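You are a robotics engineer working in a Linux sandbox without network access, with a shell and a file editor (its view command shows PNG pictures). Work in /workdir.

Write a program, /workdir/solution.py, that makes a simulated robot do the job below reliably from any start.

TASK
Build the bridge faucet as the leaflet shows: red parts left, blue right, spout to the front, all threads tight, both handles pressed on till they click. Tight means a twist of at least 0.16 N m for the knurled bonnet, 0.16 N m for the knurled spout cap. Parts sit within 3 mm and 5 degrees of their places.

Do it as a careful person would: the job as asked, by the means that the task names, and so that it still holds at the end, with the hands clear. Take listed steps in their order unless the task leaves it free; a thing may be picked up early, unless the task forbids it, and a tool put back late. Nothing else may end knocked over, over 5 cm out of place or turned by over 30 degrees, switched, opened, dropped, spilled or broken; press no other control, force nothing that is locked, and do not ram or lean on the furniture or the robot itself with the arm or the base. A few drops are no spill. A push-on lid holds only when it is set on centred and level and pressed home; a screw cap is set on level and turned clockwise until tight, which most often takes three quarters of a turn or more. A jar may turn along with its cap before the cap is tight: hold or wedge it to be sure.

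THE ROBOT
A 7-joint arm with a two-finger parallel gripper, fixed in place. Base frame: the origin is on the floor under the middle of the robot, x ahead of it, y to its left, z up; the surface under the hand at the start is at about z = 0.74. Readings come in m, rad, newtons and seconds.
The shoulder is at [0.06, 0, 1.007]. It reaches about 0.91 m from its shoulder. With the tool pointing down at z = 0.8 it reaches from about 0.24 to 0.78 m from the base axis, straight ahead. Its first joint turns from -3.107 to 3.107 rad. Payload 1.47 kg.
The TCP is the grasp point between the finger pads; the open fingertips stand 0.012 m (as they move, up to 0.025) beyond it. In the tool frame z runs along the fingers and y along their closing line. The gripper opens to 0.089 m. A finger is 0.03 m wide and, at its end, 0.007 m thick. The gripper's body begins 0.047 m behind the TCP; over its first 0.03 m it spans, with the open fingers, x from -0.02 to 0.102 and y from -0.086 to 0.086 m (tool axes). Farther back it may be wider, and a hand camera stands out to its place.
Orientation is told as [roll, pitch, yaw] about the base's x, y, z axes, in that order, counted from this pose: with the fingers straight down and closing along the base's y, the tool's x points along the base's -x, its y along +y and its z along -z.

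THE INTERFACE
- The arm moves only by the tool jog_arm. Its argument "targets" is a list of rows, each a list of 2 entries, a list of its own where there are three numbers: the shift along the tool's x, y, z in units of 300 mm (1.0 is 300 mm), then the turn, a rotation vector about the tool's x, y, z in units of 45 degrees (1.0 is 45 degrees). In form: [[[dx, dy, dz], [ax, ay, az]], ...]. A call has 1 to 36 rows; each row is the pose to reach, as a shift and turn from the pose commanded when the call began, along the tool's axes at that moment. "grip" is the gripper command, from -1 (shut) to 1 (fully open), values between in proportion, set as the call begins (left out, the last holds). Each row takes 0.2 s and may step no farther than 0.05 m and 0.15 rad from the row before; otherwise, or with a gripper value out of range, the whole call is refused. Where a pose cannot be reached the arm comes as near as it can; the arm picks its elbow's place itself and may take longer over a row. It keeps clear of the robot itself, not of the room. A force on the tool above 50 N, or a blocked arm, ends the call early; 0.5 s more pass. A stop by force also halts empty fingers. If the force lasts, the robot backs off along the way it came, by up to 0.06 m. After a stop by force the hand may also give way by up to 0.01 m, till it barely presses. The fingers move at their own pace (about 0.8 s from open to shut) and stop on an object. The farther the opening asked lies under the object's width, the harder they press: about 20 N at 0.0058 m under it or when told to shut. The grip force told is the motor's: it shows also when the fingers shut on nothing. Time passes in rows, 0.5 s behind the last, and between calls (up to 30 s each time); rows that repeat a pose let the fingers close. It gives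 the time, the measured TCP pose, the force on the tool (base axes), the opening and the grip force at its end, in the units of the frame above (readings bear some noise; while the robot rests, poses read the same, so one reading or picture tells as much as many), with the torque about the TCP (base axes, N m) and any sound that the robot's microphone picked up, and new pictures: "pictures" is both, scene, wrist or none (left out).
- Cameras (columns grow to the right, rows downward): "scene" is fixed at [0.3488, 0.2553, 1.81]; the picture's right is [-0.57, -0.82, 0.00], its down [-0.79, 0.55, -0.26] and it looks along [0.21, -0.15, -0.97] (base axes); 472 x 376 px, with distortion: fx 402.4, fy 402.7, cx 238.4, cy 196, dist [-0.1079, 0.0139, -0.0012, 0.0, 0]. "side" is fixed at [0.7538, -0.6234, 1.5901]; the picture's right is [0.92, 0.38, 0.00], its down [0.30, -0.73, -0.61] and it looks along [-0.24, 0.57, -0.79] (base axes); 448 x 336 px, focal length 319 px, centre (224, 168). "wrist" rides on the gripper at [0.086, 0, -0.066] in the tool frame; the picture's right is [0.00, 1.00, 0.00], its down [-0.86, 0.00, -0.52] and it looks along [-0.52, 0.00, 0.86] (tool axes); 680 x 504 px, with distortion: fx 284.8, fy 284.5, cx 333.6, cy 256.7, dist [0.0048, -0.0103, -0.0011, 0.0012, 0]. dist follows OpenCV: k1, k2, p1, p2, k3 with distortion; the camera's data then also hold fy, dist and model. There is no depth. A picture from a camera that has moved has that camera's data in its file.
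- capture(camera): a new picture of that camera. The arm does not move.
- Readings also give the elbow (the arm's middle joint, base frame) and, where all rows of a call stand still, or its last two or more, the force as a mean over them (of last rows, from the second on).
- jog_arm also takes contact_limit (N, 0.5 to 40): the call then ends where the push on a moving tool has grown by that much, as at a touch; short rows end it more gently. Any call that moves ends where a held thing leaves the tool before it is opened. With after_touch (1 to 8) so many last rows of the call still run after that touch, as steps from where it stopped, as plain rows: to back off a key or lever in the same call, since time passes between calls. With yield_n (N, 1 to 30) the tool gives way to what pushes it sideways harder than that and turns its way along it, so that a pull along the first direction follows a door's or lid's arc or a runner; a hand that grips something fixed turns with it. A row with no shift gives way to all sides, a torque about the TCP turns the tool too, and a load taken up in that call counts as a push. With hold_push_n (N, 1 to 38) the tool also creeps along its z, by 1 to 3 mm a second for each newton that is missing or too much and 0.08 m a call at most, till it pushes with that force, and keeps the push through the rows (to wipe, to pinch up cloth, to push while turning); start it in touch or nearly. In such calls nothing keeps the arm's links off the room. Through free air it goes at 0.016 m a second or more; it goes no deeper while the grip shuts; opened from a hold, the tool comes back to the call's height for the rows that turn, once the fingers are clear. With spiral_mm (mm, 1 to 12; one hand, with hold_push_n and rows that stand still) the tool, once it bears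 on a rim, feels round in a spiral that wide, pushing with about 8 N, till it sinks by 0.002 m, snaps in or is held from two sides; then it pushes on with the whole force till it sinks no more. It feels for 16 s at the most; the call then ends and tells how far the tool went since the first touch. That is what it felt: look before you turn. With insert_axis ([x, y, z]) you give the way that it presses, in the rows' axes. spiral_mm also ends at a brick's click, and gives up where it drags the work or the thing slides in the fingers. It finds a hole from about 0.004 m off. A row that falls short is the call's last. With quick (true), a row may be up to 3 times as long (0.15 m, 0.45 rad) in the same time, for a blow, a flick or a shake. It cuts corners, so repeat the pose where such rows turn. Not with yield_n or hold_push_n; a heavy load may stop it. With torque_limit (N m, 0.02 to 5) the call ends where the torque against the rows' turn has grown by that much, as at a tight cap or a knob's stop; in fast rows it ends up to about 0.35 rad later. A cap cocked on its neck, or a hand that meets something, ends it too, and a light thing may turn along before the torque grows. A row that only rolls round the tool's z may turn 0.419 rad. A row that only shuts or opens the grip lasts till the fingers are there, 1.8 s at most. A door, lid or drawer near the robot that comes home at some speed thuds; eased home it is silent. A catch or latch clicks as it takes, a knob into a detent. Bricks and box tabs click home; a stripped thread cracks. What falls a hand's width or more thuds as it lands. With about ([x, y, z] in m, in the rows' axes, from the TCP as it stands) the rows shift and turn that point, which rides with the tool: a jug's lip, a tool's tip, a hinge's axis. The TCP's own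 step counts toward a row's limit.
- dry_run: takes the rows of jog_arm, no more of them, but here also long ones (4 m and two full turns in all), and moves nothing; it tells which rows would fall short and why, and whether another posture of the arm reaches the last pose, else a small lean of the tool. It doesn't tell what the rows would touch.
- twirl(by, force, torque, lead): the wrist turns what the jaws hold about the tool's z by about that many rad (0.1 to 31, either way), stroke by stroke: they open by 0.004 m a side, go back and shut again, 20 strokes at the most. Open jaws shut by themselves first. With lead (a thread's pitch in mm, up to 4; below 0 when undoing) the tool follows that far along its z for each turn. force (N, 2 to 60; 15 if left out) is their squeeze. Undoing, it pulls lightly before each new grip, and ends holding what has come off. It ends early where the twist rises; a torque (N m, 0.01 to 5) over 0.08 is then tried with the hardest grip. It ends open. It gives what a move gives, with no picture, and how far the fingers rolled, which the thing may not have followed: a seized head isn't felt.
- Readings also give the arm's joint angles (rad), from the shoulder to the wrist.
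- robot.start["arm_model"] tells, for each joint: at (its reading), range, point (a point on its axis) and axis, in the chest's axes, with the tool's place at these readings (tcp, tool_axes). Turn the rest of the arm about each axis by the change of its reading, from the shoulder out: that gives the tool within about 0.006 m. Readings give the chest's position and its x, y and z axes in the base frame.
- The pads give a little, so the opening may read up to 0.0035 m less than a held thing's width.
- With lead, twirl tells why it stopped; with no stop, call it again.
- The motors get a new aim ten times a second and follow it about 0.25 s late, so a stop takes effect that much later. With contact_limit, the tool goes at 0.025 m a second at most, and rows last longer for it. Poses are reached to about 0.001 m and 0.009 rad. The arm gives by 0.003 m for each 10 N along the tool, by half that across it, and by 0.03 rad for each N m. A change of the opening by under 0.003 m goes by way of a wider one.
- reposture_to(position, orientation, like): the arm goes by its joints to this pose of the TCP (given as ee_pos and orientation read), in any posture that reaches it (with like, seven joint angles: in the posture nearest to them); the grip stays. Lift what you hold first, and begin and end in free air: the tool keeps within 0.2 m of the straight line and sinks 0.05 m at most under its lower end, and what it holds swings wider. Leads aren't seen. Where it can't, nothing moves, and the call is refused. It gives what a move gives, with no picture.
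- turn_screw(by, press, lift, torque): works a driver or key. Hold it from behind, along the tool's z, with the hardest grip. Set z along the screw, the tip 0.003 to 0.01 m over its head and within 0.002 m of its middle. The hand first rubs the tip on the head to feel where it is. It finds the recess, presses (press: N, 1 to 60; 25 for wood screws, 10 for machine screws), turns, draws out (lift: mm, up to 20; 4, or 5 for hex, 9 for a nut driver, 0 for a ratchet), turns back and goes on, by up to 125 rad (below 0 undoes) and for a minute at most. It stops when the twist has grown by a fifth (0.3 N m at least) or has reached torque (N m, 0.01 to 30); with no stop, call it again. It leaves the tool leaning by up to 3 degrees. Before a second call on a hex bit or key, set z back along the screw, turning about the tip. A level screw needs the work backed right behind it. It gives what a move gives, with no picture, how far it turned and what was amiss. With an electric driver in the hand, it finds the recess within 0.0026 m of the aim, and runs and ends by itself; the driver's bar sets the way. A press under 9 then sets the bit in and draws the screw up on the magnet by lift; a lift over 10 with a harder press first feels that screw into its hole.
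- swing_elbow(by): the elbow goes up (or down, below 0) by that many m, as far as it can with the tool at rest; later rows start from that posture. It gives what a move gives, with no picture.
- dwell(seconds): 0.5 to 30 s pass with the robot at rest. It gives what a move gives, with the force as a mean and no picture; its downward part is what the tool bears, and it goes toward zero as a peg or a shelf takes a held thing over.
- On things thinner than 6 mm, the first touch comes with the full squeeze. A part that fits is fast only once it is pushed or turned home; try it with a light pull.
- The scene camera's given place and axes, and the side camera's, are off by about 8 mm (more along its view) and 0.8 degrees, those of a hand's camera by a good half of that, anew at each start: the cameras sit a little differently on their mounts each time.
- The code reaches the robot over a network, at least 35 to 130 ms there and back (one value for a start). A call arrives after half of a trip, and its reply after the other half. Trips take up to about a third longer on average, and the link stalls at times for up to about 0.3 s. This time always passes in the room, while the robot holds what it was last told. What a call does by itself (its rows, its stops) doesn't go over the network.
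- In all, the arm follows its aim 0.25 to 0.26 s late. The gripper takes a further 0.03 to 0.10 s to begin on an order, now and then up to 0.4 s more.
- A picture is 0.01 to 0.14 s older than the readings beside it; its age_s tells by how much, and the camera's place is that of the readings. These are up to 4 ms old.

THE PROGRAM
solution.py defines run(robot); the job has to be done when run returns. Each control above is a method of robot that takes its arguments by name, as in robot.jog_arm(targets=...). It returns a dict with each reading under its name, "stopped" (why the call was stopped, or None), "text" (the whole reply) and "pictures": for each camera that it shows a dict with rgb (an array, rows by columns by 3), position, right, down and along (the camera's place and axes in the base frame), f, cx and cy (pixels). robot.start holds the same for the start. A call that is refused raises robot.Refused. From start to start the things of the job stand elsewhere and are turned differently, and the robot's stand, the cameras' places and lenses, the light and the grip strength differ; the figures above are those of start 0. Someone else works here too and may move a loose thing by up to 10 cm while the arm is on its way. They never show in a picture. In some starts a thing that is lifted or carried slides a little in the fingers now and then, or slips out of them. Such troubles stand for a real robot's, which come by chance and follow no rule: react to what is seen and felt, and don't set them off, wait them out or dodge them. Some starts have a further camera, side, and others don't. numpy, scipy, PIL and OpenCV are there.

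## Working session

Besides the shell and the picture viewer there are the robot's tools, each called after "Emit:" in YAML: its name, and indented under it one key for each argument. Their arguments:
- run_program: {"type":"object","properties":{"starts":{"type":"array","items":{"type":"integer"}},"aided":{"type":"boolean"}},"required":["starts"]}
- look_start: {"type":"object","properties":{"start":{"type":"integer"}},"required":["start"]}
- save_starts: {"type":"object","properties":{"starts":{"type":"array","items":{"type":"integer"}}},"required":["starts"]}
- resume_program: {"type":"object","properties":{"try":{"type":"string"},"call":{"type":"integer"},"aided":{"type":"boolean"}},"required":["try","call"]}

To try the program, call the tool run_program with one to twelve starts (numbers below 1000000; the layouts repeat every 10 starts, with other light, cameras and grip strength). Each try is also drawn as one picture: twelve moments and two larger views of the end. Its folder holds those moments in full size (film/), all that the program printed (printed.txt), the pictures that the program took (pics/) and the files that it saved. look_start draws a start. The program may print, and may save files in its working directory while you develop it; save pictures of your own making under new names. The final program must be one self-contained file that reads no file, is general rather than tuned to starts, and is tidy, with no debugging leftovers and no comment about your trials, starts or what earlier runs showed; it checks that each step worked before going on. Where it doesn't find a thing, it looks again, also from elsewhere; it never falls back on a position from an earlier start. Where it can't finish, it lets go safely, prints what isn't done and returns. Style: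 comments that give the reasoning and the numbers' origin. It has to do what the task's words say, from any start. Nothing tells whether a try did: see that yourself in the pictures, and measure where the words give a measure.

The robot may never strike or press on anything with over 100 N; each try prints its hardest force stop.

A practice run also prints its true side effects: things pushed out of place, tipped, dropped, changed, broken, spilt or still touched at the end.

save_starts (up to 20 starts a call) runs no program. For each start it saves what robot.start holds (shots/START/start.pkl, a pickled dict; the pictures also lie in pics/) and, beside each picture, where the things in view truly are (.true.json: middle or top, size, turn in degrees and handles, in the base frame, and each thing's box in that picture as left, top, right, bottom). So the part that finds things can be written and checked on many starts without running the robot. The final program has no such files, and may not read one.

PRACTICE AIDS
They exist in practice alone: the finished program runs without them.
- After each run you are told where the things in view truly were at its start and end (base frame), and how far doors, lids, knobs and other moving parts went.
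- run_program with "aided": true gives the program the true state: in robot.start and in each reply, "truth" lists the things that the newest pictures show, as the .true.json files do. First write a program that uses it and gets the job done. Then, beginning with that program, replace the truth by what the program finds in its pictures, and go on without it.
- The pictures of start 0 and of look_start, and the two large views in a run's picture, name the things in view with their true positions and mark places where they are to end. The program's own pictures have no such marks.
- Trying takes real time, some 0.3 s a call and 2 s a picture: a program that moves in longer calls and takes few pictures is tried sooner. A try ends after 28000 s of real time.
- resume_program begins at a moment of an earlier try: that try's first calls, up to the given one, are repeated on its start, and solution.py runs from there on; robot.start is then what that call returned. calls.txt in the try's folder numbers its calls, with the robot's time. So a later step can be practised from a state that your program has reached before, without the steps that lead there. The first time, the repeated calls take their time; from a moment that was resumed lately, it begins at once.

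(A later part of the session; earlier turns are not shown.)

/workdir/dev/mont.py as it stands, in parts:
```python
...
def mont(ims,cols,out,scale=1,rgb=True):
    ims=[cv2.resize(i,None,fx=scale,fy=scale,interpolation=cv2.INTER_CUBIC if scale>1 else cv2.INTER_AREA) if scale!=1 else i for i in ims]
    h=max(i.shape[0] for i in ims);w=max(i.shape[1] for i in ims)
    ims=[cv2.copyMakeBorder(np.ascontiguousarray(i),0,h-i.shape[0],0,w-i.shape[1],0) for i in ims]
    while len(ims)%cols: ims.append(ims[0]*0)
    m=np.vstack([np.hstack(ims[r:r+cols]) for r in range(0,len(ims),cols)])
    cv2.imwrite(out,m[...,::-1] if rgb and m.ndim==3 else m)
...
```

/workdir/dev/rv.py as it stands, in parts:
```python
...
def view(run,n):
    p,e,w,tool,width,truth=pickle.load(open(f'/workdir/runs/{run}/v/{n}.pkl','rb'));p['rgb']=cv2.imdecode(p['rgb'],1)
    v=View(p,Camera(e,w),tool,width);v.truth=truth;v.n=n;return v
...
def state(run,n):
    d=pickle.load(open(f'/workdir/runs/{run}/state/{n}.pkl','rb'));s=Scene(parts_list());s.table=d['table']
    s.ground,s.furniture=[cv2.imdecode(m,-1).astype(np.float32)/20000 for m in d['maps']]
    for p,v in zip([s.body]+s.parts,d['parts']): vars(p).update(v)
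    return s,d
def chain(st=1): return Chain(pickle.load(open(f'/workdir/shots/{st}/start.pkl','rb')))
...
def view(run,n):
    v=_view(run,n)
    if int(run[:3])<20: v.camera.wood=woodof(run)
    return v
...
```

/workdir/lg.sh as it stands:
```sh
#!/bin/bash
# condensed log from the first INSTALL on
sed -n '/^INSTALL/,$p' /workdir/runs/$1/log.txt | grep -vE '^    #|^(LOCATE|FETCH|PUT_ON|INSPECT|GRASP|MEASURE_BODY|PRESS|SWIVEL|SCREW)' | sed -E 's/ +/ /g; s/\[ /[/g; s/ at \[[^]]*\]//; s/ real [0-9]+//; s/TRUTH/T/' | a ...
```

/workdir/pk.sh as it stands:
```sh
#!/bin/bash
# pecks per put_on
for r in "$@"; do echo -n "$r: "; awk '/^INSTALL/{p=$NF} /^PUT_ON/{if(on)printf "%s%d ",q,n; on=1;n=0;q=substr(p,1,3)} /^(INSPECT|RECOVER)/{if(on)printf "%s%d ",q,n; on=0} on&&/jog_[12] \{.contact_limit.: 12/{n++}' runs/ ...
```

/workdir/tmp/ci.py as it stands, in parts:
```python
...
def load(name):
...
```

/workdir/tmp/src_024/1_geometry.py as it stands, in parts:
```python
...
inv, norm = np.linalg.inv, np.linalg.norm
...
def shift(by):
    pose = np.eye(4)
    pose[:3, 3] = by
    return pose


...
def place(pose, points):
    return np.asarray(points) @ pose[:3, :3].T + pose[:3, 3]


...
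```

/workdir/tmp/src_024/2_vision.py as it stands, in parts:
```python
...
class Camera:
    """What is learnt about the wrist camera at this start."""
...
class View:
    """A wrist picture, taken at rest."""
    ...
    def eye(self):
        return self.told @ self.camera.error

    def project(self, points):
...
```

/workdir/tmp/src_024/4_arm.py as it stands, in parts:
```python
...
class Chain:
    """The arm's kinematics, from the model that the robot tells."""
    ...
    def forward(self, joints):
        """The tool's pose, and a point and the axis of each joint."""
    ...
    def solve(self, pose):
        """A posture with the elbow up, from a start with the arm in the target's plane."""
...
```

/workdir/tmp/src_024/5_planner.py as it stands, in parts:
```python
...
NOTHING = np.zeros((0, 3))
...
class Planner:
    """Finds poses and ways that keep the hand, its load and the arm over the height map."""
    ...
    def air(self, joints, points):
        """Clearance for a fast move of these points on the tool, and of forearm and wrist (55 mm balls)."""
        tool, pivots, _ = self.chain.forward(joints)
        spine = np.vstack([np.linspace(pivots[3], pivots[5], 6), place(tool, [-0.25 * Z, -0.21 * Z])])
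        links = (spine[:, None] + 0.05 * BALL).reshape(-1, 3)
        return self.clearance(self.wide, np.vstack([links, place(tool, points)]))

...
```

Emit:
run_program:
  starts: [33,34,35,36,37,38,39,40,41,42,45,47]
  aided: true

```text
start 33: the program ran to its end; ended at 1344 s after 762 calls; force stops 0; side effects: none; picture: runs/025_start33/film.png
truly, at the start (base frame, m): faucet body on its granite slab middle [0.613, 0.001, 0.829], turned -84.0 degrees; red cartridge middle [0.74, -0.296, 0.791], turned -105.0 degrees; blue cartridge middle [0.673, 0.28, 0.791], turned -97.0 degrees; porcelain collar middle [0.465, 0.045, 0.747], turned 38.0 degrees; swan neck spout middle [0.548, -0.299, 0.815], turned -15.0 degrees; knurled bonnet middle [0.512, 0.455, 0.771], turned 159.0 degrees; hot handle middle [0.66, 0.414, 0.769], turned 2.0 degrees; knurled bonnet middle [0.485, -0.31, 0.771], turned -150.0 degrees; cold handle middle [0.657, -0.362, 0.769], turned 126.0 degrees; knurled spout cap middle [0.739, 0.168, 0.758], turned -54.0 degrees; spout board middle [0.618, -0.326, 0.764], turned -105.0 degrees
truly, at the end (base frame, m): faucet body on its granite slab middle [0.612, 0.001, 0.829], turned -84.0 degrees; red cartridge middle [0.624, 0.103, 0.874], turned -74.0 degrees; blue cartridge middle [0.645, -0.096, 0.874], turned -130.0 degrees; porcelain collar middle [0.635, 0.004, 0.859], turned 39.0 degrees; swan neck spout middle [0.568, -0.004, 0.928], turned -84.0 degrees; knurled bonnet middle [0.645, -0.096, 0.864], turned 113.0 degrees; hot handle middle [0.624, 0.103, 0.908], turned 6.0 degrees; knurled bonnet middle [0.624, 0.103, 0.864], turned 54.0 degrees; cold handle middle [0.645, -0.096, 0.908], turned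 -174.0 degrees; knurled spout cap middle [0.634, 0.003, 0.925], turned -82.0 degrees
The faucet is built.

start 34: the program ran to its end; ended at 1383 s after 803 calls; force stops 0; side effects: none; picture: runs/025_start34/film.png
truly, at the start (base frame, m): faucet body on its granite slab middle [0.632, -0.165, 0.829], turned -88.0 degrees; red cartridge middle [0.744, -0.42, 0.791], turned -96.0 degrees; blue cartridge middle [0.73, 0.065, 0.791], turned -90.0 degrees; porcelain collar middle [0.473, -0.049, 0.747], turned 153.0 degrees; swan neck spout middle [0.555, -0.454, 0.815], turned -6.0 degrees; knurled bonnet middle [0.522, -0.212, 0.757], turned 103.0 degrees; hot handle middle [0.754, 0.157, 0.769], turned 102.0 degrees; knurled bonnet middle [0.737, -0.221, 0.757], turned 58.0 degrees; cold handle middle [0.637, -0.521, 0.769], turned 175.0 degrees; knurled spout cap middle [0.643, 0.266, 0.758], turned 87.0 degrees; collar board middle [0.62, 0.125, 0.753], turned -90.0 degrees
truly, at the end (base frame, m): faucet body on its granite slab middle [0.632, -0.165, 0.829], turned -88.0 degrees; red cartridge middle [0.651, -0.065, 0.874], turned -79.0 degrees; blue cartridge middle [0.656, -0.265, 0.874], turned -123.0 degrees; porcelain collar middle [0.654, -0.165, 0.859], turned 146.0 degrees; swan neck spout middle [0.587, -0.168, 0.928], turned -87.0 degrees; knurled bonnet middle [0.657, -0.264, 0.864], turned 109.0 degrees; hot handle middle [0.651, -0.064, 0.908], turned 92.0 degrees; knurled bonnet middle [0.651, -0.064, 0.864], turned 13.0 degrees; cold handle middle [0.657, -0.264, 0.908], turned -89.0 degrees; knurled spout cap middle [0.654, -0.164, 0.925], turned -1.0 degrees
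The faucet is built.

start 35: the program ran to its end; ended at 1431 s after 818 calls; force stops 0; side effects: none; picture: runs/025_start35/film.png
truly, at the start (base frame, m): faucet body on its granite slab middle [0.64, -0.085, 0.829], turned -177.0 degrees; red cartridge middle [0.705, -0.246, 0.791], turned -94.0 degrees; blue cartridge middle [0.707, 0.301, 0.791], turned -97.0 degrees; porcelain collar middle [0.534, 0.066, 0.747], turned -16.0 degrees; swan neck spout middle [0.517, -0.287, 0.815], turned -4.0 degrees; knurled bonnet middle [0.72, 0.159, 0.759], turned 165.0 degrees; hot handle middle [0.649, 0.099, 0.755], turned -158.0 degrees; knurled bonnet middle [0.573, -0.206, 0.771], turned 79.0 degrees; cold handle middle [0.618, -0.356, 0.769], turned -94.0 degrees; knurled spout cap middle [0.736, 0.11, 0.758], turned -53.0 degrees; collar board middle [0.605, 0.374, 0.753], turned -97.0 degrees
truly, at the end (base frame, m): faucet body on its granite slab middle [0.64, -0.085, 0.829], turned -177.0 degrees; red cartridge middle [0.74, -0.101, 0.874], turned -86.0 degrees; blue cartridge middle [0.541, -0.112, 0.874], turned -134.0 degrees; porcelain collar middle [0.641, -0.106, 0.859], turned -36.0 degrees; swan neck spout middle [0.638, -0.04, 0.928], turned -178.0 degrees; knurled bonnet middle [0.541, -0.112, 0.864], turned 66.0 degrees; hot handle middle [0.741, -0.101, 0.908], turned -87.0 degrees; knurled bonnet middle [0.741, -0.101, 0.864], turned 100.0 degrees; cold handle middle [0.541, -0.112, 0.908], turned -86.0 degrees; knurled spout cap middle [0.641, -0.107, 0.925], turned -139.0 degrees
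The faucet is built.

start 36: the program ran to its end; ended at 1662 s after 977 calls; force stops 0; side effects: none; picture: runs/025_start36/film.png
truly, at the start (base frame, m): faucet body on its granite slab middle [0.48, -0.012, 0.829], turned -105.0 degrees; red cartridge middle [0.739, -0.254, 0.791], turned -87.0 degrees; blue cartridge middle [0.712, 0.265, 0.791], turned -94.0 degrees; porcelain collar middle [0.698, 0.186, 0.747], turned 26.0 degrees; swan neck spout middle [0.557, -0.317, 0.815], turned 3.0 degrees; knurled bonnet middle [0.545, 0.438, 0.771], turned -129.0 degrees; hot handle middle [0.71, 0.387, 0.769], turned -66.0 degrees; knurled bonnet middle [0.67, -0.047, 0.757], turned -152.0 degrees; cold handle middle [0.657, -0.359, 0.769], turned 79.0 degrees; knurled spout cap middle [0.497, 0.247, 0.772], turned -118.0 degrees; spout board middle [0.632, -0.32, 0.764], turned -87.0 degrees
truly, at the end (base frame, m): faucet body on its granite slab middle [0.48, -0.012, 0.829], turned -105.0 degrees; red cartridge middle [0.527, 0.079, 0.874], turned -58.0 degrees; blue cartridge middle [0.476, -0.114, 0.874], turned -121.0 degrees; porcelain collar middle [0.502, -0.018, 0.859], turned -68.0 degrees; swan neck spout middle [0.436, -0.002, 0.928], turned -104.0 degrees; knurled bonnet middle [0.476, -0.115, 0.864], turned -176.0 degrees; hot handle middle [0.527, 0.079, 0.908], turned -105.0 degrees; knurled bonnet middle [0.527, 0.079, 0.864], turned 70.0 degrees; cold handle middle [0.476, -0.115, 0.908], turned 76.0 degrees; knurled spout cap middle [0.501, -0.018, 0.925], turned -142.0 degrees
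left bonnet: it slipped in the fingers or out of them
left bonnet: it slipped in the fingers or out of them
left bonnet: a move ended early: stopped in row 2: the force on the tool changed by as much as was asked; the commanded pose now lies on the row's line, as far along as the tool got
The faucet is built.

start 37: the program ran to its end; ended at 1372 s after 790 calls; force stops 0; side effects: none; picture: runs/025_start37/film.png
truly, at the start (base frame, m): faucet body on its granite slab middle [0.583, 0.007, 0.829], turned -124.0 degrees; red cartridge middle [0.698, -0.24, 0.791], turned -92.0 degrees; blue cartridge middle [0.721, 0.268, 0.791], turned -86.0 degrees; porcelain collar middle [0.527, 0.431, 0.761], turned -36.0 degrees; swan neck spout middle [0.511, -0.286, 0.815], turned -2.0 degrees; knurled bonnet middle [0.71, 0.402, 0.771], turned -29.0 degrees; hot handle middle [0.633, 0.377, 0.769], turned -86.0 degrees; knurled bonnet middle [0.66, -0.188, 0.771], turned 91.0 degrees; cold handle middle [0.628, -0.323, 0.769], turned 170.0 degrees; knurled spout cap middle [0.802, 0.272, 0.758], turned 78.0 degrees; spout board middle [0.586, -0.296, 0.764], turned -92.0 degrees
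truly, at the end (base frame, m): faucet body on its granite slab middle [0.583, 0.007, 0.829], turned -124.0 degrees; red cartridge middle [0.658, 0.078, 0.874], turned -60.0 degrees; blue cartridge middle [0.545, -0.088, 0.874], turned -111.0 degrees; porcelain collar middle [0.602, -0.005, 0.859], turned -83.0 degrees; swan neck spout middle [0.546, 0.032, 0.928], turned -124.0 degrees; knurled bonnet middle [0.546, -0.088, 0.864], turned -54.0 degrees; hot handle middle [0.658, 0.078, 0.908], turned -124.0 degrees; knurled bonnet middle [0.658, 0.078, 0.864], turned 128.0 degrees; cold handle middle [0.546, -0.088, 0.908], turned -124.0 degrees; knurled spout cap middle [0.602, -0.005, 0.925], turned 66.0 degrees
The faucet is built.

start 38: the program ran to its end; ended at 1357 s after 752 calls; force stops 0; side effects: none; picture: runs/025_start38/film.png
truly, at the start (base frame, m): faucet body on its granite slab middle [0.482, 0.045, 0.829], turned -8.0 degrees; red cartridge middle [0.681, -0.264, 0.791], turned -89.0 degrees; blue cartridge middle [0.717, 0.266, 0.791], turned -86.0 degrees; porcelain collar middle [0.817, 0.311, 0.747], turned -52.0 degrees; swan neck spout middle [0.497, -0.32, 0.815], turned 1.0 degrees; knurled bonnet middle [0.458, 0.312, 0.771], turned 34.0 degrees; hot handle middle [0.709, 0.331, 0.769], turned -133.0 degrees; knurled bonnet middle [0.538, -0.081, 0.757], turned -96.0 degrees; cold handle middle [0.603, -0.38, 0.769], turned -89.0 degrees; knurled spout cap middle [0.496, 0.474, 0.752], turned 74.0 degrees; spout board middle [0.572, -0.326, 0.764], turned -89.0 degrees
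truly, at the end (base frame, m): faucet body on its granite slab middle [0.482, 0.045, 0.829], turned -8.0 degrees; red cartridge middle [0.386, 0.081, 0.874], turned -59.0 degrees; blue cartridge middle [0.584, 0.053, 0.874], turned -100.0 degrees; porcelain collar middle [0.485, 0.068, 0.859], turned -22.0 degrees; swan neck spout middle [0.476, 0.0, 0.928], turned -8.0 degrees; knurled bonnet middle [0.584, 0.053, 0.864], turned 15.0 degrees; hot handle middle [0.386, 0.081, 0.908], turned 172.0 degrees; knurled bonnet middle [0.386, 0.081, 0.864], turned -68.0 degrees; cold handle middle [0.584, 0.053, 0.908], turned -98.0 degrees; knurled spout cap middle [0.485, 0.067, 0.925], turned 146.0 degrees
The faucet is built.

start 39: the program ran to its end; ended at 1388 s after 810 calls; force stops 0; side effects: none; picture: runs/025_start39/film.png
truly, at the start (base frame, m): faucet body on its granite slab middle [0.523, -0.133, 0.829], turned 158.0 degrees; red cartridge middle [0.695, -0.34, 0.791], turned -95.0 degrees; blue cartridge middle [0.709, 0.222, 0.791], turned -79.0 degrees; porcelain collar middle [0.496, 0.064, 0.747], turned -85.0 degrees; swan neck spout middle [0.506, -0.376, 0.815], turned -5.0 degrees; knurled bonnet middle [0.716, 0.078, 0.757], turned -87.0 degrees; hot handle middle [0.723, 0.296, 0.769], turned -95.0 degrees; knurled bonnet middle [0.599, -0.283, 0.771], turned 177.0 degrees; cold handle middle [0.607, -0.411, 0.769], turned -17.0 degrees; knurled spout cap middle [0.589, 0.053, 0.758], turned -130.0 degrees; spout board middle [0.58, -0.39, 0.764], turned -95.0 degrees
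truly, at the end (base frame, m): faucet body on its granite slab middle [0.523, -0.133, 0.829], turned 158.0 degrees; red cartridge middle [0.608, -0.19, 0.874], turned -90.0 degrees; blue cartridge middle [0.422, -0.116, 0.874], turned -123.0 degrees; porcelain collar middle [0.515, -0.154, 0.859], turned -114.0 degrees; swan neck spout middle [0.539, -0.091, 0.928], turned 159.0 degrees; knurled bonnet middle [0.422, -0.117, 0.864], turned -106.0 degrees; hot handle middle [0.608, -0.19, 0.908], turned 158.0 degrees; knurled bonnet middle [0.608, -0.19, 0.864], turned -166.0 degrees; cold handle middle [0.422, -0.117, 0.908], turned -22.0 degrees; knurled spout cap middle [0.515, -0.153, 0.925], turned -177.0 degrees
The faucet is built.

start 40: the program ran to its end; ended at 1464 s after 796 calls; force stops 0; side effects: none; picture: runs/025_start40/film.png
truly, at the start (base frame, m): faucet body on its granite slab middle [0.67, 0.083, 0.829], turned 126.0 degrees; red cartridge middle [0.728, -0.282, 0.791], turned -109.0 degrees; blue cartridge middle [0.722, 0.309, 0.791], turned -99.0 degrees; porcelain collar middle [0.524, 0.306, 0.761], turned -34.0 degrees; swan neck spout middle [0.536, -0.272, 0.815], turned -19.0 degrees; knurled bonnet middle [0.478, 0.11, 0.757], turned 77.0 degrees; hot handle middle [0.667, 0.366, 0.769], turned 70.0 degrees; knurled bonnet middle [0.493, -0.116, 0.757], turned -78.0 degrees; cold handle middle [0.636, -0.386, 0.769], turned -114.0 degrees; knurled spout cap middle [0.423, 0.423, 0.752], turned 73.0 degrees; spout board middle [0.604, -0.303, 0.764], turned -109.0 degrees
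truly, at the end (base frame, m): faucet body on its granite slab middle [0.67, 0.083, 0.829], turned 126.0 degrees; red cartridge middle [0.711, -0.011, 0.874], turned -80.0 degrees; blue cartridge middle [0.594, 0.151, 0.874], turned -103.0 degrees; porcelain collar middle [0.652, 0.07, 0.859], turned -62.0 degrees; swan neck spout middle [0.706, 0.11, 0.928], turned 127.0 degrees; knurled bonnet middle [0.711, -0.011, 0.864], turned 49.0 degrees; hot handle middle [0.711, -0.011, 0.908], turned 34.0 degrees; knurled bonnet middle [0.594, 0.151, 0.864], turned 14.0 degrees; cold handle middle [0.594, 0.151, 0.908], turned -54.0 degrees; knurled spout cap middle [0.652, 0.07, 0.925], turned -39.0 degrees
The faucet is built.

start 41: the program ran to its end; ended at 1412 s after 790 calls; force stops 0; side effects: none; picture: runs/025_start41/film.png
truly, at the start (base frame, m): faucet body on its granite slab middle [0.483, -0.075, 0.829], turned -3.0 degrees; red cartridge middle [0.707, -0.281, 0.791], turned -99.0 degrees; blue cartridge middle [0.725, 0.229, 0.791], turned -87.0 degrees; porcelain collar middle [0.636, 0.291, 0.761], turned -26.0 degrees; swan neck spout middle [0.516, -0.303, 0.815], turned -9.0 degrees; knurled bonnet middle [0.546, 0.422, 0.763], turned 129.0 degrees; hot handle middle [0.662, 0.17, 0.769], turned -100.0 degrees; knurled bonnet middle [0.657, -0.289, 0.771], turned -78.0 degrees; cold handle middle [0.61, -0.382, 0.769], turned -99.0 degrees; knurled spout cap middle [0.516, 0.124, 0.758], turned -88.0 degrees; collar board middle [0.612, 0.283, 0.753], turned -87.0 degrees; spout board middle [0.589, -0.323, 0.764], turned -99.0 degrees; leaflet middle [0.909, -0.129, 0.873], turned -96.0 degrees
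truly, at the end (base frame, m): faucet body on its granite slab middle [0.484, -0.075, 0.829], turned -3.0 degrees; red cartridge middle [0.385, -0.048, 0.874], turned -79.0 degrees; blue cartridge middle [0.584, -0.059, 0.874], turned -109.0 degrees; porcelain collar middle [0.485, -0.053, 0.859], turned -40.0 degrees; swan neck spout middle [0.481, -0.12, 0.928], turned -3.0 degrees; knurled bonnet middle [0.585, -0.059, 0.864], turned 43.0 degrees; hot handle middle [0.385, -0.048, 0.908], turned -93.0 degrees; knurled bonnet middle [0.385, -0.048, 0.864], turned -45.0 degrees; cold handle middle [0.585, -0.059, 0.908], turned -93.0 degrees; knurled spout cap middle [0.485, -0.053, 0.925], turned -141.0 degrees
The faucet is built.

start 42: the program ran to its end; ended at 1411 s after 795 calls; force stops 0; side effects: none; picture: runs/025_start42/film.png
truly, at the start (base frame, m): faucet body on its granite slab middle [0.493, -0.136, 0.829], turned 154.0 degrees; red cartridge middle [0.679, -0.377, 0.791], turned -101.0 degrees; blue cartridge middle [0.702, 0.176, 0.791], turned -101.0 degrees; porcelain collar middle [0.692, -0.062, 0.747], turned -66.0 degrees; swan neck spout middle [0.487, -0.393, 0.815], turned -11.0 degrees; knurled bonnet middle [0.567, 0.182, 0.771], turned -68.0 degrees; hot handle middle [0.767, 0.031, 0.755], turned -134.0 degrees; knurled bonnet middle [0.787, -0.162, 0.757], turned -178.0 degrees; cold handle middle [0.594, -0.467, 0.769], turned -18.0 degrees; knurled spout cap middle [0.645, 0.056, 0.758], turned 134.0 degrees
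truly, at the end (base frame, m): faucet body on its granite slab middle [0.493, -0.136, 0.829], turned 154.0 degrees; red cartridge middle [0.573, -0.199, 0.874], turned -97.0 degrees; blue cartridge middle [0.393, -0.111, 0.874], turned -128.0 degrees; porcelain collar middle [0.483, -0.156, 0.859], turned -87.0 degrees; swan neck spout middle [0.514, -0.096, 0.928], turned 152.0 degrees; knurled bonnet middle [0.573, -0.2, 0.864], turned -104.0 degrees; hot handle middle [0.573, -0.2, 0.908], turned 63.0 degrees; knurled bonnet middle [0.393, -0.111, 0.864], turned -15.0 degrees; cold handle middle [0.393, -0.111, 0.908], turned -27.0 degrees; knurled spout cap middle [0.483, -0.155, 0.925], turned 155.0 degrees
The faucet is built.

start 45: the program ran to its end; ended at 1654 s after 968 calls; force stops 0; side effects: none; picture: runs/025_start45/film.png
truly, at the start (base frame, m): faucet body on its granite slab middle [0.64, -0.085, 0.829], turned -177.0 degrees; red cartridge middle [0.705, -0.246, 0.791], turned -94.0 degrees; blue cartridge middle [0.707, 0.301, 0.791], turned -97.0 degrees; porcelain collar middle [0.534, 0.066, 0.747], turned -16.0 degrees; swan neck spout middle [0.517, -0.287, 0.815], turned -4.0 degrees; knurled bonnet middle [0.72, 0.159, 0.759], turned 165.0 degrees; hot handle middle [0.649, 0.099, 0.755], turned -158.0 degrees; knurled bonnet middle [0.573, -0.206, 0.771], turned 79.0 degrees; cold handle middle [0.618, -0.356, 0.769], turned -94.0 degrees; knurled spout cap middle [0.736, 0.11, 0.758], turned -53.0 degrees; collar board middle [0.605, 0.374, 0.753], turned -97.0 degrees
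truly, at the end (base frame, m): faucet body on its granite slab middle [0.64, -0.085, 0.829], turned -177.0 degrees; red cartridge middle [0.741, -0.102, 0.874], turned -98.0 degrees; blue cartridge middle [0.541, -0.113, 0.874], turned -134.0 degrees; porcelain collar middle [0.641, -0.107, 0.859], turned -36.0 degrees; swan neck spout middle [0.638, -0.04, 0.928], turned -177.0 degrees; knurled bonnet middle [0.741, -0.101, 0.864], turned 62.0 degrees; hot handle middle [0.741, -0.101, 0.908], turned -86.0 degrees; knurled bonnet middle [0.541, -0.113, 0.864], turned 98.0 degrees; cold handle middle [0.541, -0.113, 0.908], turned -87.0 degrees; knurled spout cap middle [0.641, -0.107, 0.925], turned -138.0 degrees
The faucet is built.

start 47: the program ran to its end; ended at 1748 s after 1037 calls; force stops 0; side effects: none; picture: runs/025_start47/film.png
truly, at the start (base frame, m): faucet body on its granite slab middle [0.583, 0.007, 0.829], turned -124.0 degrees; red cartridge middle [0.698, -0.24, 0.791], turned -92.0 degrees; blue cartridge middle [0.721, 0.267, 0.791], turned -86.0 degrees; porcelain collar middle [0.527, 0.431, 0.761], turned -36.0 degrees; swan neck spout middle [0.511, -0.286, 0.815], turned -2.0 degrees; knurled bonnet middle [0.71, 0.402, 0.771], turned -29.0 degrees; hot handle middle [0.633, 0.376, 0.769], turned -86.0 degrees; knurled bonnet middle [0.66, -0.188, 0.771], turned 91.0 degrees; cold handle middle [0.628, -0.323, 0.769], turned 170.0 degrees; knurled spout cap middle [0.802, 0.272, 0.758], turned 78.0 degrees; spout board middle [0.586, -0.296, 0.764], turned -92.0 degrees
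truly, at the end (base frame, m): faucet body on its granite slab middle [0.583, 0.007, 0.829], turned -124.0 degrees; red cartridge middle [0.657, 0.078, 0.874], turned -60.0 degrees; blue cartridge middle [0.545, -0.088, 0.874], turned -110.0 degrees; swan neck spout middle [0.546, 0.032, 0.928], turned -123.0 degrees; knurled bonnet middle [0.546, -0.088, 0.864], turned -54.0 degrees; hot handle middle [0.657, 0.078, 0.908], turned -124.0 degrees; knurled bonnet middle [0.657, 0.078, 0.864], turned -142.0 degrees; cold handle middle [0.546, -0.088, 0.908], turned -123.0 degrees; knurled spout cap middle [0.601, -0.005, 0.925], turned 12.0 degrees
left bonnet: it slipped in the fingers or out of them
spout cap: it slipped in the fingers or out of them
The faucet is built.
```

```bash
cd /workdir; cat > sm.sh <<'EOF'
#!/bin/bash
# one-line summary per run
for d in runs/$1_*; do echo -n "${d#runs/}: "; grep -E 'sink|feel_stud|tighten|TROUBLE|HEARD|CRASH' $d/log.txt | sed -E 's/ +/ /g; s/\[ /[/g; s/^ (#[0-9]+).*HEARD//; s/ tighten ([0-9]+) ([0-9.]+) grip ([0-9]+).*/T\2(\1,\3N)/; s/ aside \[[^]]*\]//; s/TROUBLE (.{22}).*/!\1/' | cut -c1-100 | paste -sd'|' ; done
EOF
chmod +x sm.sh; ./sm.sh 025; ./pk.sh $(cd runs; ls -d 025*); for d in runs/02[45]*; do echo -n "${d#runs/} "; grep 'fixed spout v' $d/log.txt | sed -E 's/.*\] ([0-9.]+) at.*dyaw ([-0-9.]+).*spin ([-0-9.]+)/\1 e\2 s\3/' | paste -sd'|' | tr '\n' ' '; grep 'fixed faucet' $d/log.txt | tail -1 | sed -E 's/.*dyaw/body e/'; done
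```

```text
025_start33: T0.24(5,27N)|T0.24(6,28N)| sink #405-509 foot [0.5 -1.4 125.4] push [-0.4 -0.9 2.7]|T0.24(12,27N)| snap| snap
025_start34: T0.24(22,20N)|T0.23(8,24N)| sink #442-550 foot [0.6 -0.9 125.2] push [-0.5 1.2 6.1]|T0.23(8,24N)| snap| snap
025_start35: T0.23(10,27N)|T0.24(7,27N)| sink #458-564 foot [-0.6 -1.2 125. ] push [1. 1.3 2.3]|T0.24(9,28N)| snap| snap
025_start36:  thud|!it slipped in the fing|!it slipped in the fing|!a move ended early: st|T0.23(8,24N)|T0.23(9,24N)| sink #596-700 foot [0.5 -1.6 125.6] push [0.7 -0.4 2.5]|T0.23(14,23N)|T0.27(5,23N)| snap| snap
025_start37: T0.24(10,26N)|T0.23(10,26N)| sink #410-516 foot [0.1 -1.6 124.5] push [-0.7 2.2 2.8]|T0.25(7,26N)| snap| snap
025_start38: T0.23(9,24N)|T0.23(6,27N)| sink #394-494 foot [0.3 -0.8 128.2] push [-0.1 -0.4 2.4]|T0.23(9,27N)| snap| snap
025_start39: T0.23(9,24N)|T0.23(10,24N)| sink #431-535 foot [0.4 -0.7 126.5] push [-0.4 -1.2 2.6]|T0.20(13,26N)|T0.24(17,27N)| snap| snap
025_start40: T0.24(7,20N)|T0.23(11,20N)| sink #422-526 foot [-1. -1.9 125.2] push [-0.5 0.5 2.9]|T0.23(5,21N)| snap| snap
025_start41: T0.23(9,27N)|T0.24(7,27N)| sink #440-544 foot [-0.5 -0.4 124.9] push [-0.8 -1. 2.4]|T0.23(8,27N)| snap| snap
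025_start42: T0.23(22,23N)|T0.24(10,27N)| sink #436-548 foot [-0.7 -1.7 126. ] push [0.6 0.2 5.9]|T0.23(11,27N)| snap| snap
025_start45: T0.23(11,19N)|T0.25(34,17N)| sink #486-584 foot [0.7 -0.8 129.2] push [-0.2 0.1 4. ]| sink #608-718 foot [0.1 -1.1 125.3] push [-0.3 1.6 2.9]|T0.23(5,20N)| snap| snap
025_start47: !it slipped in the fing|T0.24(10,21N)|T0.23(9,19N)| sink #475-561 foot [-0.1 -2.7 142.4] push [0.1 -1.9 5.8]| feel_stud 90 True h 169.3 moved [-0.3 5.4 4.9] [4.2 -0. 0. ]| sink #652-736 foot [0.2 -0.4 128.9] push [0.4 -0.2 5.2]|!it slipped in the fing|T0.23(5,22N)| snap| snap
025_start33: car0 car0 bon0 bon0 col0 spo0 cap0 han0 han0 
025_start34: car0 car0 bon0 bon0 col0 spo0 cap0 han0 han0 
025_start35: car0 car0 bon0 bon1 col2 spo0 cap0 han0 han0 
025_start36: car0 car0 bon0 bon0 bon0 col0 spo0 cap0 han1 han0 
025_start37: car0 car0 bon0 bon0 col0 spo0 cap0 han0 han0 
025_start38: car0 car0 bon0 bon0 col0 spo0 cap4 han0 han0 
025_start39: car0 car0 bon0 bon0 col0 spo0 cap0 han0 han0 
025_start40: car0 car0 bon0 bon0 col1 spo0 cap0 han0 han0 
025_start41: car0 car3 bon0 bon0 col1 spo0 cap0 han0 han0 
025_start42: car0 car0 bon1 bon0 col0 spo0 cap0 han0 han0 
025_start45: car1 car0 bon2 bon0 col0 spo0 spo0 cap0 han2 han0 
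025_start47: car0 car2 bon0 bon0 col0 spo0 cap0 han0 han0 
024_start23 0.88 e-0.2 s-0.5|0.82 e0.1 s-1.3|0.83 e0.9 s-0.4 body e 0.3
024_start24 0.80 e0.7 s-0.2|0.80 e0.5 s0.5 body e -0.0
024_start26 0.98 e-0.1 s0.4|0.86 e0.6 s2.1|0.81 e0.2 s-0.2 body e 0.4
024_start28 0.92 e-0.1 s-0.4|0.86 e-0.2 s-1.5|0.85 e0.1 s-0.2 body e 0.3
024_start31 0.94 e0.7 s-0.2|0.87 e0.7 s-0.2 body e -0.1
024_start32 0.86 e-0.7 s-0.2|0.80 e-0.1 s0.3 body e -0.4
025_start33 0.86 e0.0 s0.9|0.81 e0.3 s2.1|0.82 e0.2 s0.0 body e 0.2
025_start34 0.75 e-0.2 s-0.0|0.84 e-0.1 s1.1 body e -0.2
025_start35 0.93 e-0.2 s-0.3|0.88 e0.3 s-0.9 body e 0.2
025_start36 0.98 e-0.2 s0.6|0.84 e-0.1 s1.7|0.84 e-0.2 s0.6 body e 0.2
025_start37 0.90 e0.2 s0.2|0.85 e-0.4 s-1.6|0.86 e0.1 s-0.0 body e 0.1
025_start38 0.91 e-0.1 s-0.1|0.85 e-0.1 s-0.2 body e 0.1
025_start39 0.86 e-0.3 s0.2|0.83 e0.5 s1.1 body e 0.4
025_start40 0.97 e-0.3 s-0.3|0.92 e-0.2 s-1.2|0.93 e-0.9 s0.1 body e -0.0
025_start41 0.90 e-0.5 s-0.3|0.84 e0.5 s-1.4|0.83 e0.1 s0.3 body e -0.2
025_start42 0.89 e0.3 s-0.4|0.86 e0.8 s-0.8 body e -0.3
025_start45 1.01 e-0.2 s-0.4|0.96 e-0.5 s-0.7|0.92 e-0.9 s-1.0 body e 0.1
025_start47 0.84 e-0.0 s-0.1|0.81 e-0.5 s2.4|0.81 e-0.7 s0.2 body e 0.1
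```

```bash
cd /workdir && ./lg.sh 025_start36 | sed -n '/INSTALL.*left bonnet/,/INSTALL.*right/p' | cut -c1-130
```

```text
INSTALL #119 left bonnet
 loose left bonnet v[29, 30, 31] 1.11 tilt 0.0 T d[0.3 0.7 0.1] tilt 0
 pick hold 0/16 slant 0 grip [-0. 0. 28.] tooltilt 0 then None
2; held v33 0.00 tilt 0.2 T d[0.5 0.2 -0.7] tilt 0 moved [0. 0. 0.4] 0.0
TROUBLE it slipped in the fingers or out of them
RECOVER #137
 fixed faucet body v[34, 35, 36, 37] 0.96 tilt 0.0 T d[0.3 0.5 -0.4] tilt 0 dyaw 0.3
INSTALL #151 left bonnet
 loose left bonnet v[38, 39, 40] -0.01 tilt 0.0 T d[-100.4 -39.9 -1.9] tilt 103
 loose left bonnet v[38, 39, 40] 0.95 tilt 106.2 T d[1. 1.6 -1.5] tilt 103
 loose left bonnet v[41, 42, 43] 0.94 tilt 100.9 T d[0.7 1.3 -1.4] tilt 103
 pick hold 0/16 slant 40 grip [-12.8 0. 26.3] tooltilt 61 then None
2;TROUBLE it slipped in the fingers or out of them
RECOVER #176
 fixed faucet body v[45, 46, 47, 48] 0.95 tilt 0.0 T d[0.4 0.3 -0.4] tilt 0 dyaw 0.3
INSTALL #191 left bonnet
 loose left bonnet v[49, 50, 51] 0.92 tilt 147.2 T d[0.2 0.4 1. ] tilt 148
 pick hold 0/16 slant 80 grip [-18.1 0. 23.3] tooltilt 67 then None
14;TROUBLE a move ended early: stopped in row 2: the force on the tool changed by as much as was asked; the commanded pose now lie
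RECOVER #221
LAY_DOWN #222
 fixed faucet body v[53, 54, 55, 56] 0.96 tilt 0.0 T d[0. 0.3 -0.4] tilt 0 dyaw 0.2
INSTALL #245 left bonnet
 loose left bonnet v[57, 58, 59] 1.25 tilt 178.9 T d[0.3 0.3 0.3] tilt 180
 pick hold 0/16 slant 110 grip [-16. 0. 5.2] tooltilt 69 then 90
3;LAY_DOWN #266
 loose left bonnet v[61, 62, 63] 0.89 tilt 86.5 T d[0.8 0.8 -0.4] tilt 90
 pick hold 0/16 slant 60 grip [10.2 0. 27.3] tooltilt 27 then None
3; held v65 0.00 tilt 86.5 T d[0.6 1.1 -0.6] tilt 90 moved [-0.2 0. -0.2] -0.5
 held v66 0.00 tilt 0.1 T d[0.5 0.7 -0.8] tilt 4 moved [-0.2 0. 0. ] -0.1 seat [1.1 -1.6 195.1]
14; fixed left bonnet v[67, 68, 69] 0.77 tilt 1.4 T d[-0.2 0.5 -1.3] tilt 0 seat [0.3 -0.8 110.6]
1;1;1;4;0;0;1; tighten 8 0.23 grip 24.0
 fixed faucet body v[70, 71, 72, 73] 0.95 tilt 0.0 T d[0.2 0.4 -0.4] tilt 0 dyaw 0.2
 fixed left bonnet v[74, 75, 76] 0.79 tilt 1.9 T d[-0.3 0.4 -0.6] tilt 0 seat [0.6 -1. 106.3]
INSTALL #399 right bonnet
```

```bash
cd /workdir && cat cl.sh; ./cl.sh 025_start36 170 177; echo; ./cl.sh 025_start36 203 222; echo; ./lg.sh 025_start45 | sed -n '/INSTALL.* spout$/,/INSTALL.*cap/p' | cut -c1-150 | head -20
```

```text
#!/bin/bash
# calls a..b of a run
awk -v a=$2 -v b=$3 '/^    #/{n=substr($1,2)+0; if(n>=a&&n<=b) print}' /workdir/runs/$1/log.txt | sed -E "s/ +/ /g; s/\[ /[/g; s/q357 \[[^]]*\]//; s/'contact_limit': /cl/; s/'pictures': 'wrist'/pic/; s/'grip': /g/; s/'torque_limit': /tl/; s/STOP stopped in /STOP /; s/: the force on the tool changed.*//; s/,//g" | cut -c1-170
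 #170 294.8 repo0 [764.5 -11.8 85.8] F [0.2 -0.5 0.5] [0.03 0.0 -0.01] w 0.0547 0.2  
 #171 295.5 jog_1 {pic} [764. -11.5 85.5] F [0.03 0.0 -0.32] [0.03 -0.03 -0.01] w 0.0547 0.1  
 #172 298.6 jog_12 {cl8} [765.2 -11.3 29. ] F [1.2 -0.7 -0.2] [0.01 -0.02 -0.02] w 0.0547 0.0  
 #173 299.3 jog_1 [763.9 -10.4 29.9] F [0.6 1.2 1.1] [-0.01 -0.01 -0.02] w 0.0547 0.0  
 #174 300.0 jog_1 [764.1 -11.7 28.9] F [0.2 0.7 -0.5] [0.03 0.02 0.04] w 0.0547 0.1  
 #175 301.5 jog_1 {g-1.0} [764.2 -11.5 29.1] F [0.09 -0.23 0.11] [-0.03 0.0 -0.01] w 0.0399 23.8  
 #176 304.5 jog_13 {cl12} [765. -10.6 76.8] F [0.1 0.4 0.9] [-0.03 0.04 0.04] w 0.0001 18.7  STOP row 13: the held thing left the tool; the command 
 #177 305.7 jog_3 [764.8 -10.5 77.3] F [-0.01 0.21 -0.02] [0.01 0.02 0.01] w 0.0001 18.6  

 #203 349.7 repo0 [758.9 -23.2 87.9] F [0.0 -0.1 -1.2] [-0.02 -0.03 -0.02] w 0.0547 0.0  
 #204 350.5 jog_1 {pic} [759.2 -23.3 88.7] F [-0.13 0.19 0.28] [-0.01 -0.03 0.0] w 0.0547 0.1  
 #205 353.7 jog_13 {cl8} [761.4 -24. 28.2] F [-0.6 0.3 -0.4] [-0.01 0.0 0.01] w 0.0547 0.0  
 #206 354.4 jog_1 [760.9 -24.4 28.2] F [-0.8 0.4 -0.5] [0.01 0.0 0.04] w 0.0547 0.2  
 #207 355.2 jog_1 [759.9 -23.6 27.5] F [0.4 0.7 0.1] [-0.01 0.01 -0.02] w 0.0547 0.1  
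 #208 355.9 jog_1 [760.4 -23.4 27.1] F [-0.6 -0.2 -0.6] [-0.02 -0.01 0.03] w 0.0547 0.0  
 #209 356.8 jog_1 [760.4 -23.2 27.1] F [-0.6 0.1 0.3] [0.01 0.01 0.01] w 0.0547 0.1  
 #210 357.6 jog_1 [760.5 -23.4 27. ] F [0.1 1.2 0.2] [0.02 -0.03 -0.01] w 0.0547 0.2  
 #211 358.3 jog_1 [759.8 -23. 27.5] F [0.0 0.0 0.7] [-0.03 0.01 0.01] w 0.0547 0.1  
 #212 359.1 jog_1 [759.9 -23.5 27.5] F [-0.5 0.9 -0.7] [-0.02 0.02 -0.02] w 0.0547 0.1  
 #213 359.8 jog_1 [760.5 -23.6 26.9] F [0.6 0.6 -0.5] [-0.03 -0.02 -0.01] w 0.0547 0.1  
 #214 360.6 jog_1 [760.3 -23.9 26.9] F [-1.3 0.5 0.0] [0.03 0.0 0.0] w 0.0547 0.1  
 #215 361.3 jog_1 [760.4 -24.1 27. ] F [-0.3 0.0 0.2] [-0.04 -0.02 -0.04] w 0.0547 0.0  
 #216 362.2 jog_1 [761.9 -23.5 28.8] F [-0.5 -0.1 0.1] [-0.01 0.0 0.04] w 0.0547 0.1  STOP row 1: the arm was blocked (forearm on something 
 #217 362.9 jog_1 [761.5 -23.9 29.3] F [0.5 0.0 -0.3] [-0.02 0.0 0.03] w 0.0547 0.1  
 #218 363.7 jog_1 [761.6 -24.4 29.2] F [0.2 0.2 -0.5] [0.0 -0.02 0.01] w 0.0547 0.1  
 #219 364.4 jog_1 [761.7 -24.6 29.5] F [-0.4 0.3 -0.2] [0.01 0.04 -0.04] w 0.0547 0.0  
 #220 366.1 jog_1 {g-1.0} [762. -24.9 29.7] F [-0.36 -0.01 0.27] [-0.01 0.01 0.02] w 0.0392 23.4  
 #221 367.1 jog_15 {cl12} [761.6 -25.5 30.8] F [0.1 -0.5 -2.4] [-0.03 0.04 0.02] w 0.0389 23.0  STOP row 2
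 #222 368.3 jog_3 [762.4 -25.7 31. ] F [0.14 -0.15 -1.55] [-0.04 0.04 0.0] w 0.0389 23.4  

INSTALL #464 spout
 loose spout v[76, 77, 78] 1.12 tilt 2.1 T d[-0.7 -0.4 -1.3] tilt 2 dyaw 0.4
 pick hold 0/16 slant 0 grip [-0. -65. 91.] tooltilt 2 then None
2; held v80 0.00 tilt 5.5 T d[-0.8 0.9 -1.2] tilt 3 dyaw -0.0 moved [4.6 0.5 -4.2] 3.5
 held v81 0.00 tilt 4.6 T d[-1. -1.2 0.1] tilt 5 dyaw -0.6 moved [5.6 -0.3 -5.6] 4.5 seat [0.5 5. 210.6] spin 0.2
 sink #486-584 aside [-0. -0.4] foot [0.7 -0.8 129.2] push [-0.2 0.1 4. ]
 fixed spout v[82, 83, 84] 1.01 tilt 2.1 T d[-0.3 -0.4 -2. ] tilt 2 dyaw -0.2 seat [-0.2 0.7 129.4] spin -0.4
 pick hold 0/16 slant 0 grip [-0. -65. 91.] tooltilt 2 then None
2; held v85 0.00 tilt 2.5 T d[-0.5 -0.1 -1.4] tilt 2 dyaw -0.3 moved [0.7 -0. -0.6] 0.5 seat [0.1 0.9 208.5] spin -0.4
 held v86 0.00 tilt 2.6 T d[-1.5 -1.4 -1. ] tilt 0 dyaw 0.4 moved [3.4 -0.2 -3.3] 2.7 seat [-0.2 3.3 208. ] spin 0.2
 sink #608-718 aside [-0. -0.4] foot [0.1 -1.1 125.3] push [-0.3 1.6 2.9]
 fixed spout v[87, 88, 89] 0.96 tilt 2.0 T d[-0.8 -0.6 -2.4] tilt 2 dyaw -0.5 seat [-0.3 0.9 126.8] spin -0.7
INSTALL #729 spout cap
INSTALL #956 spout
 fixed spout v[126, 127, 128] 0.92 tilt 2.2 T d[-0.3 -0.7 -2.3] tilt 2 dyaw -0.9 seat [-0. 1. 127.2] spin -1.0
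RECOVER #965
```

```bash
cd /workdir && grep -n "forearm" -r runs/025_start36/calls.txt | head; sed -n 216,218p runs/025_start36/calls.txt | cut -c1-400; grep -l "blocked" runs/0*/log.txt; grep -h "blocked" runs/0*/log.txt | cut -c1-260; python3 - <<'EOF'
import sys; sys.path.insert(0,'dev')
from rv import *
for n in (84,89,128):
    print([ (t['centre'],t['tilt']) for t in view('025_start45',n).truth if 'swan' in t['name']])
v=view('025_start36',52);print(v.tool.round(3))
EOF
ls runs/025_start36/film
```

```text
216 362.2 s jog_arm
217 362.9 s jog_arm
218 363.7 s jog_arm
runs/025_start36/log.txt
    #216 362.2 jog_1  [761.9 -23.5  28.8] F [-0.5, -0.1, 0.1] [-0.01, 0.0, 0.04] w 0.0547 0.1 q357 [ 0.39  1.68 -2.58] STOP stopped in row 1: the arm was blocked (forearm on something  
[([0.637, -0.04, 0.93], 2)]
[([0.638, -0.04, 0.928], 2)]
[([0.638, -0.04, 0.928], 2)]
[[ 0.294  0.648  0.703  0.759]
 [ 0.248 -0.762  0.598 -0.023]
 [ 0.923 -0.001 -0.385  0.829]
 [ 0.     0.     0.     1.   ]]
00_0s.png
01_69s.png
02_102s.png
03_166s.png
04_257s.png
05_402s.png
06_552s.png
07_767s.png
08_956s.png
09_1180s.png
10_1382s.png
11_1662s.png
```

```bash
cd /workdir && ls shots; python3 - <<'EOF'
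import sys; sys.path.insert(0,'dev')
from rv import *
c=chain(6)
v=view('025_start36',52);pose=shift([.002,-.001,-.061])@v.tool
q=c.solve(pose);print(q.round(2))
t,P,A=c.forward(q);print((P-[0,0,.74]).round(3));print(A.round(2))
s,d=state('025_start36',191);pl=Planner(s,c,s.parts[2]);print(pl.air(q,NOTHING))
t,P,A=c.forward(np.zeros(7));print((P-P[0]).round(3),A.round(2),(t[:3,3]-P[0]).round(3))
EOF
```

```text
0
1
10
11
12
13
14
15
16
17
18
19
2
3
4
5
6
7
8
9
[-0.52  0.95  0.38  1.59  1.65  0.67 -2.51]
[[ 0.06   0.     0.267]
 [ 0.06   0.     0.267]
 [ 0.267 -0.118  0.437]
 [ 0.302 -0.115  0.397]
 [ 0.577 -0.123  0.179]
 [ 0.577 -0.123  0.179]
 [ 0.656 -0.114  0.085]]
[[ 0.    0.    1.  ]
 [ 0.49  0.87  0.  ]
 [ 0.71 -0.4   0.58]
 [ 0.27  0.91  0.3 ]
 [ 0.64  0.07 -0.77]
 [ 0.7  -0.47  0.54]
 [ 0.7   0.6  -0.38]]
0.002684123821480089
[[ 0.     0.     0.   ]
 [ 0.     0.     0.   ]
 [ 0.     0.     0.293]
 [ 0.052  0.     0.293]
 [-0.025 -0.     0.636]
 [-0.025 -0.     0.636]
 [-0.101 -0.     0.733]] [[ 0.  0.  1.]
 [-0.  1.  0.]
 [-0.  0.  1.]
 [-0.  1. -0.]
 [-0.  0.  1.]
 [-0.  1. -0.]
 [-0. -0.  1.]] [-0.101 -0.     0.882]
```

```bash
cd /workdir && python3 - <<'EOF'
import sys; sys.path.insert(0,'dev')
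from rv import *
T=[]
for st in (0,1,2,3,6,7):
    S=pickle.load(open(f'shots/{st}/start.pkl','rb'));c=Chain(S);tool,P,A=c.forward(np.array(S['joint angles']))
    for name in ('scene','side'):
        if name not in S['pictures']: continue
        v=View(S['pictures'][name],Camera(np.eye(4),0),tool,.08)
        fore=P[5]-np.outer((0,.06,.12),A[4])
        G=[(np.linspace(P[3],fore[-1],4),(255,0,0)),(fore,(0,200,0)),(fore-.05*A[5],(0,0,255)),(place(tool,[-.25*Z,-.21*Z]),(255,0,255))]
        c0=v.project(P[5]-.08*A[4]);k=500/(v.focal[0]*.6/norm(P[5]-v.eye[:3,3]));M=np.array([[k,0,250-k*c0[0]],[0,k,250-k*c0[1]]]);im=cv2.warpAffine(v.rgb,M,(500,500))
        for pts,col in G:
            for p in pts: cv2.circle(im,tuple((v.project(p)*k+M[:,2]).astype(int).tolist()),int(k*v.focal[0]*.05/norm(p-v.eye[:3,3])),col,1)
        T.append(im)
mont(T[:6],3,'tmp/m.png')
EOF
```

```text
(no output)
```

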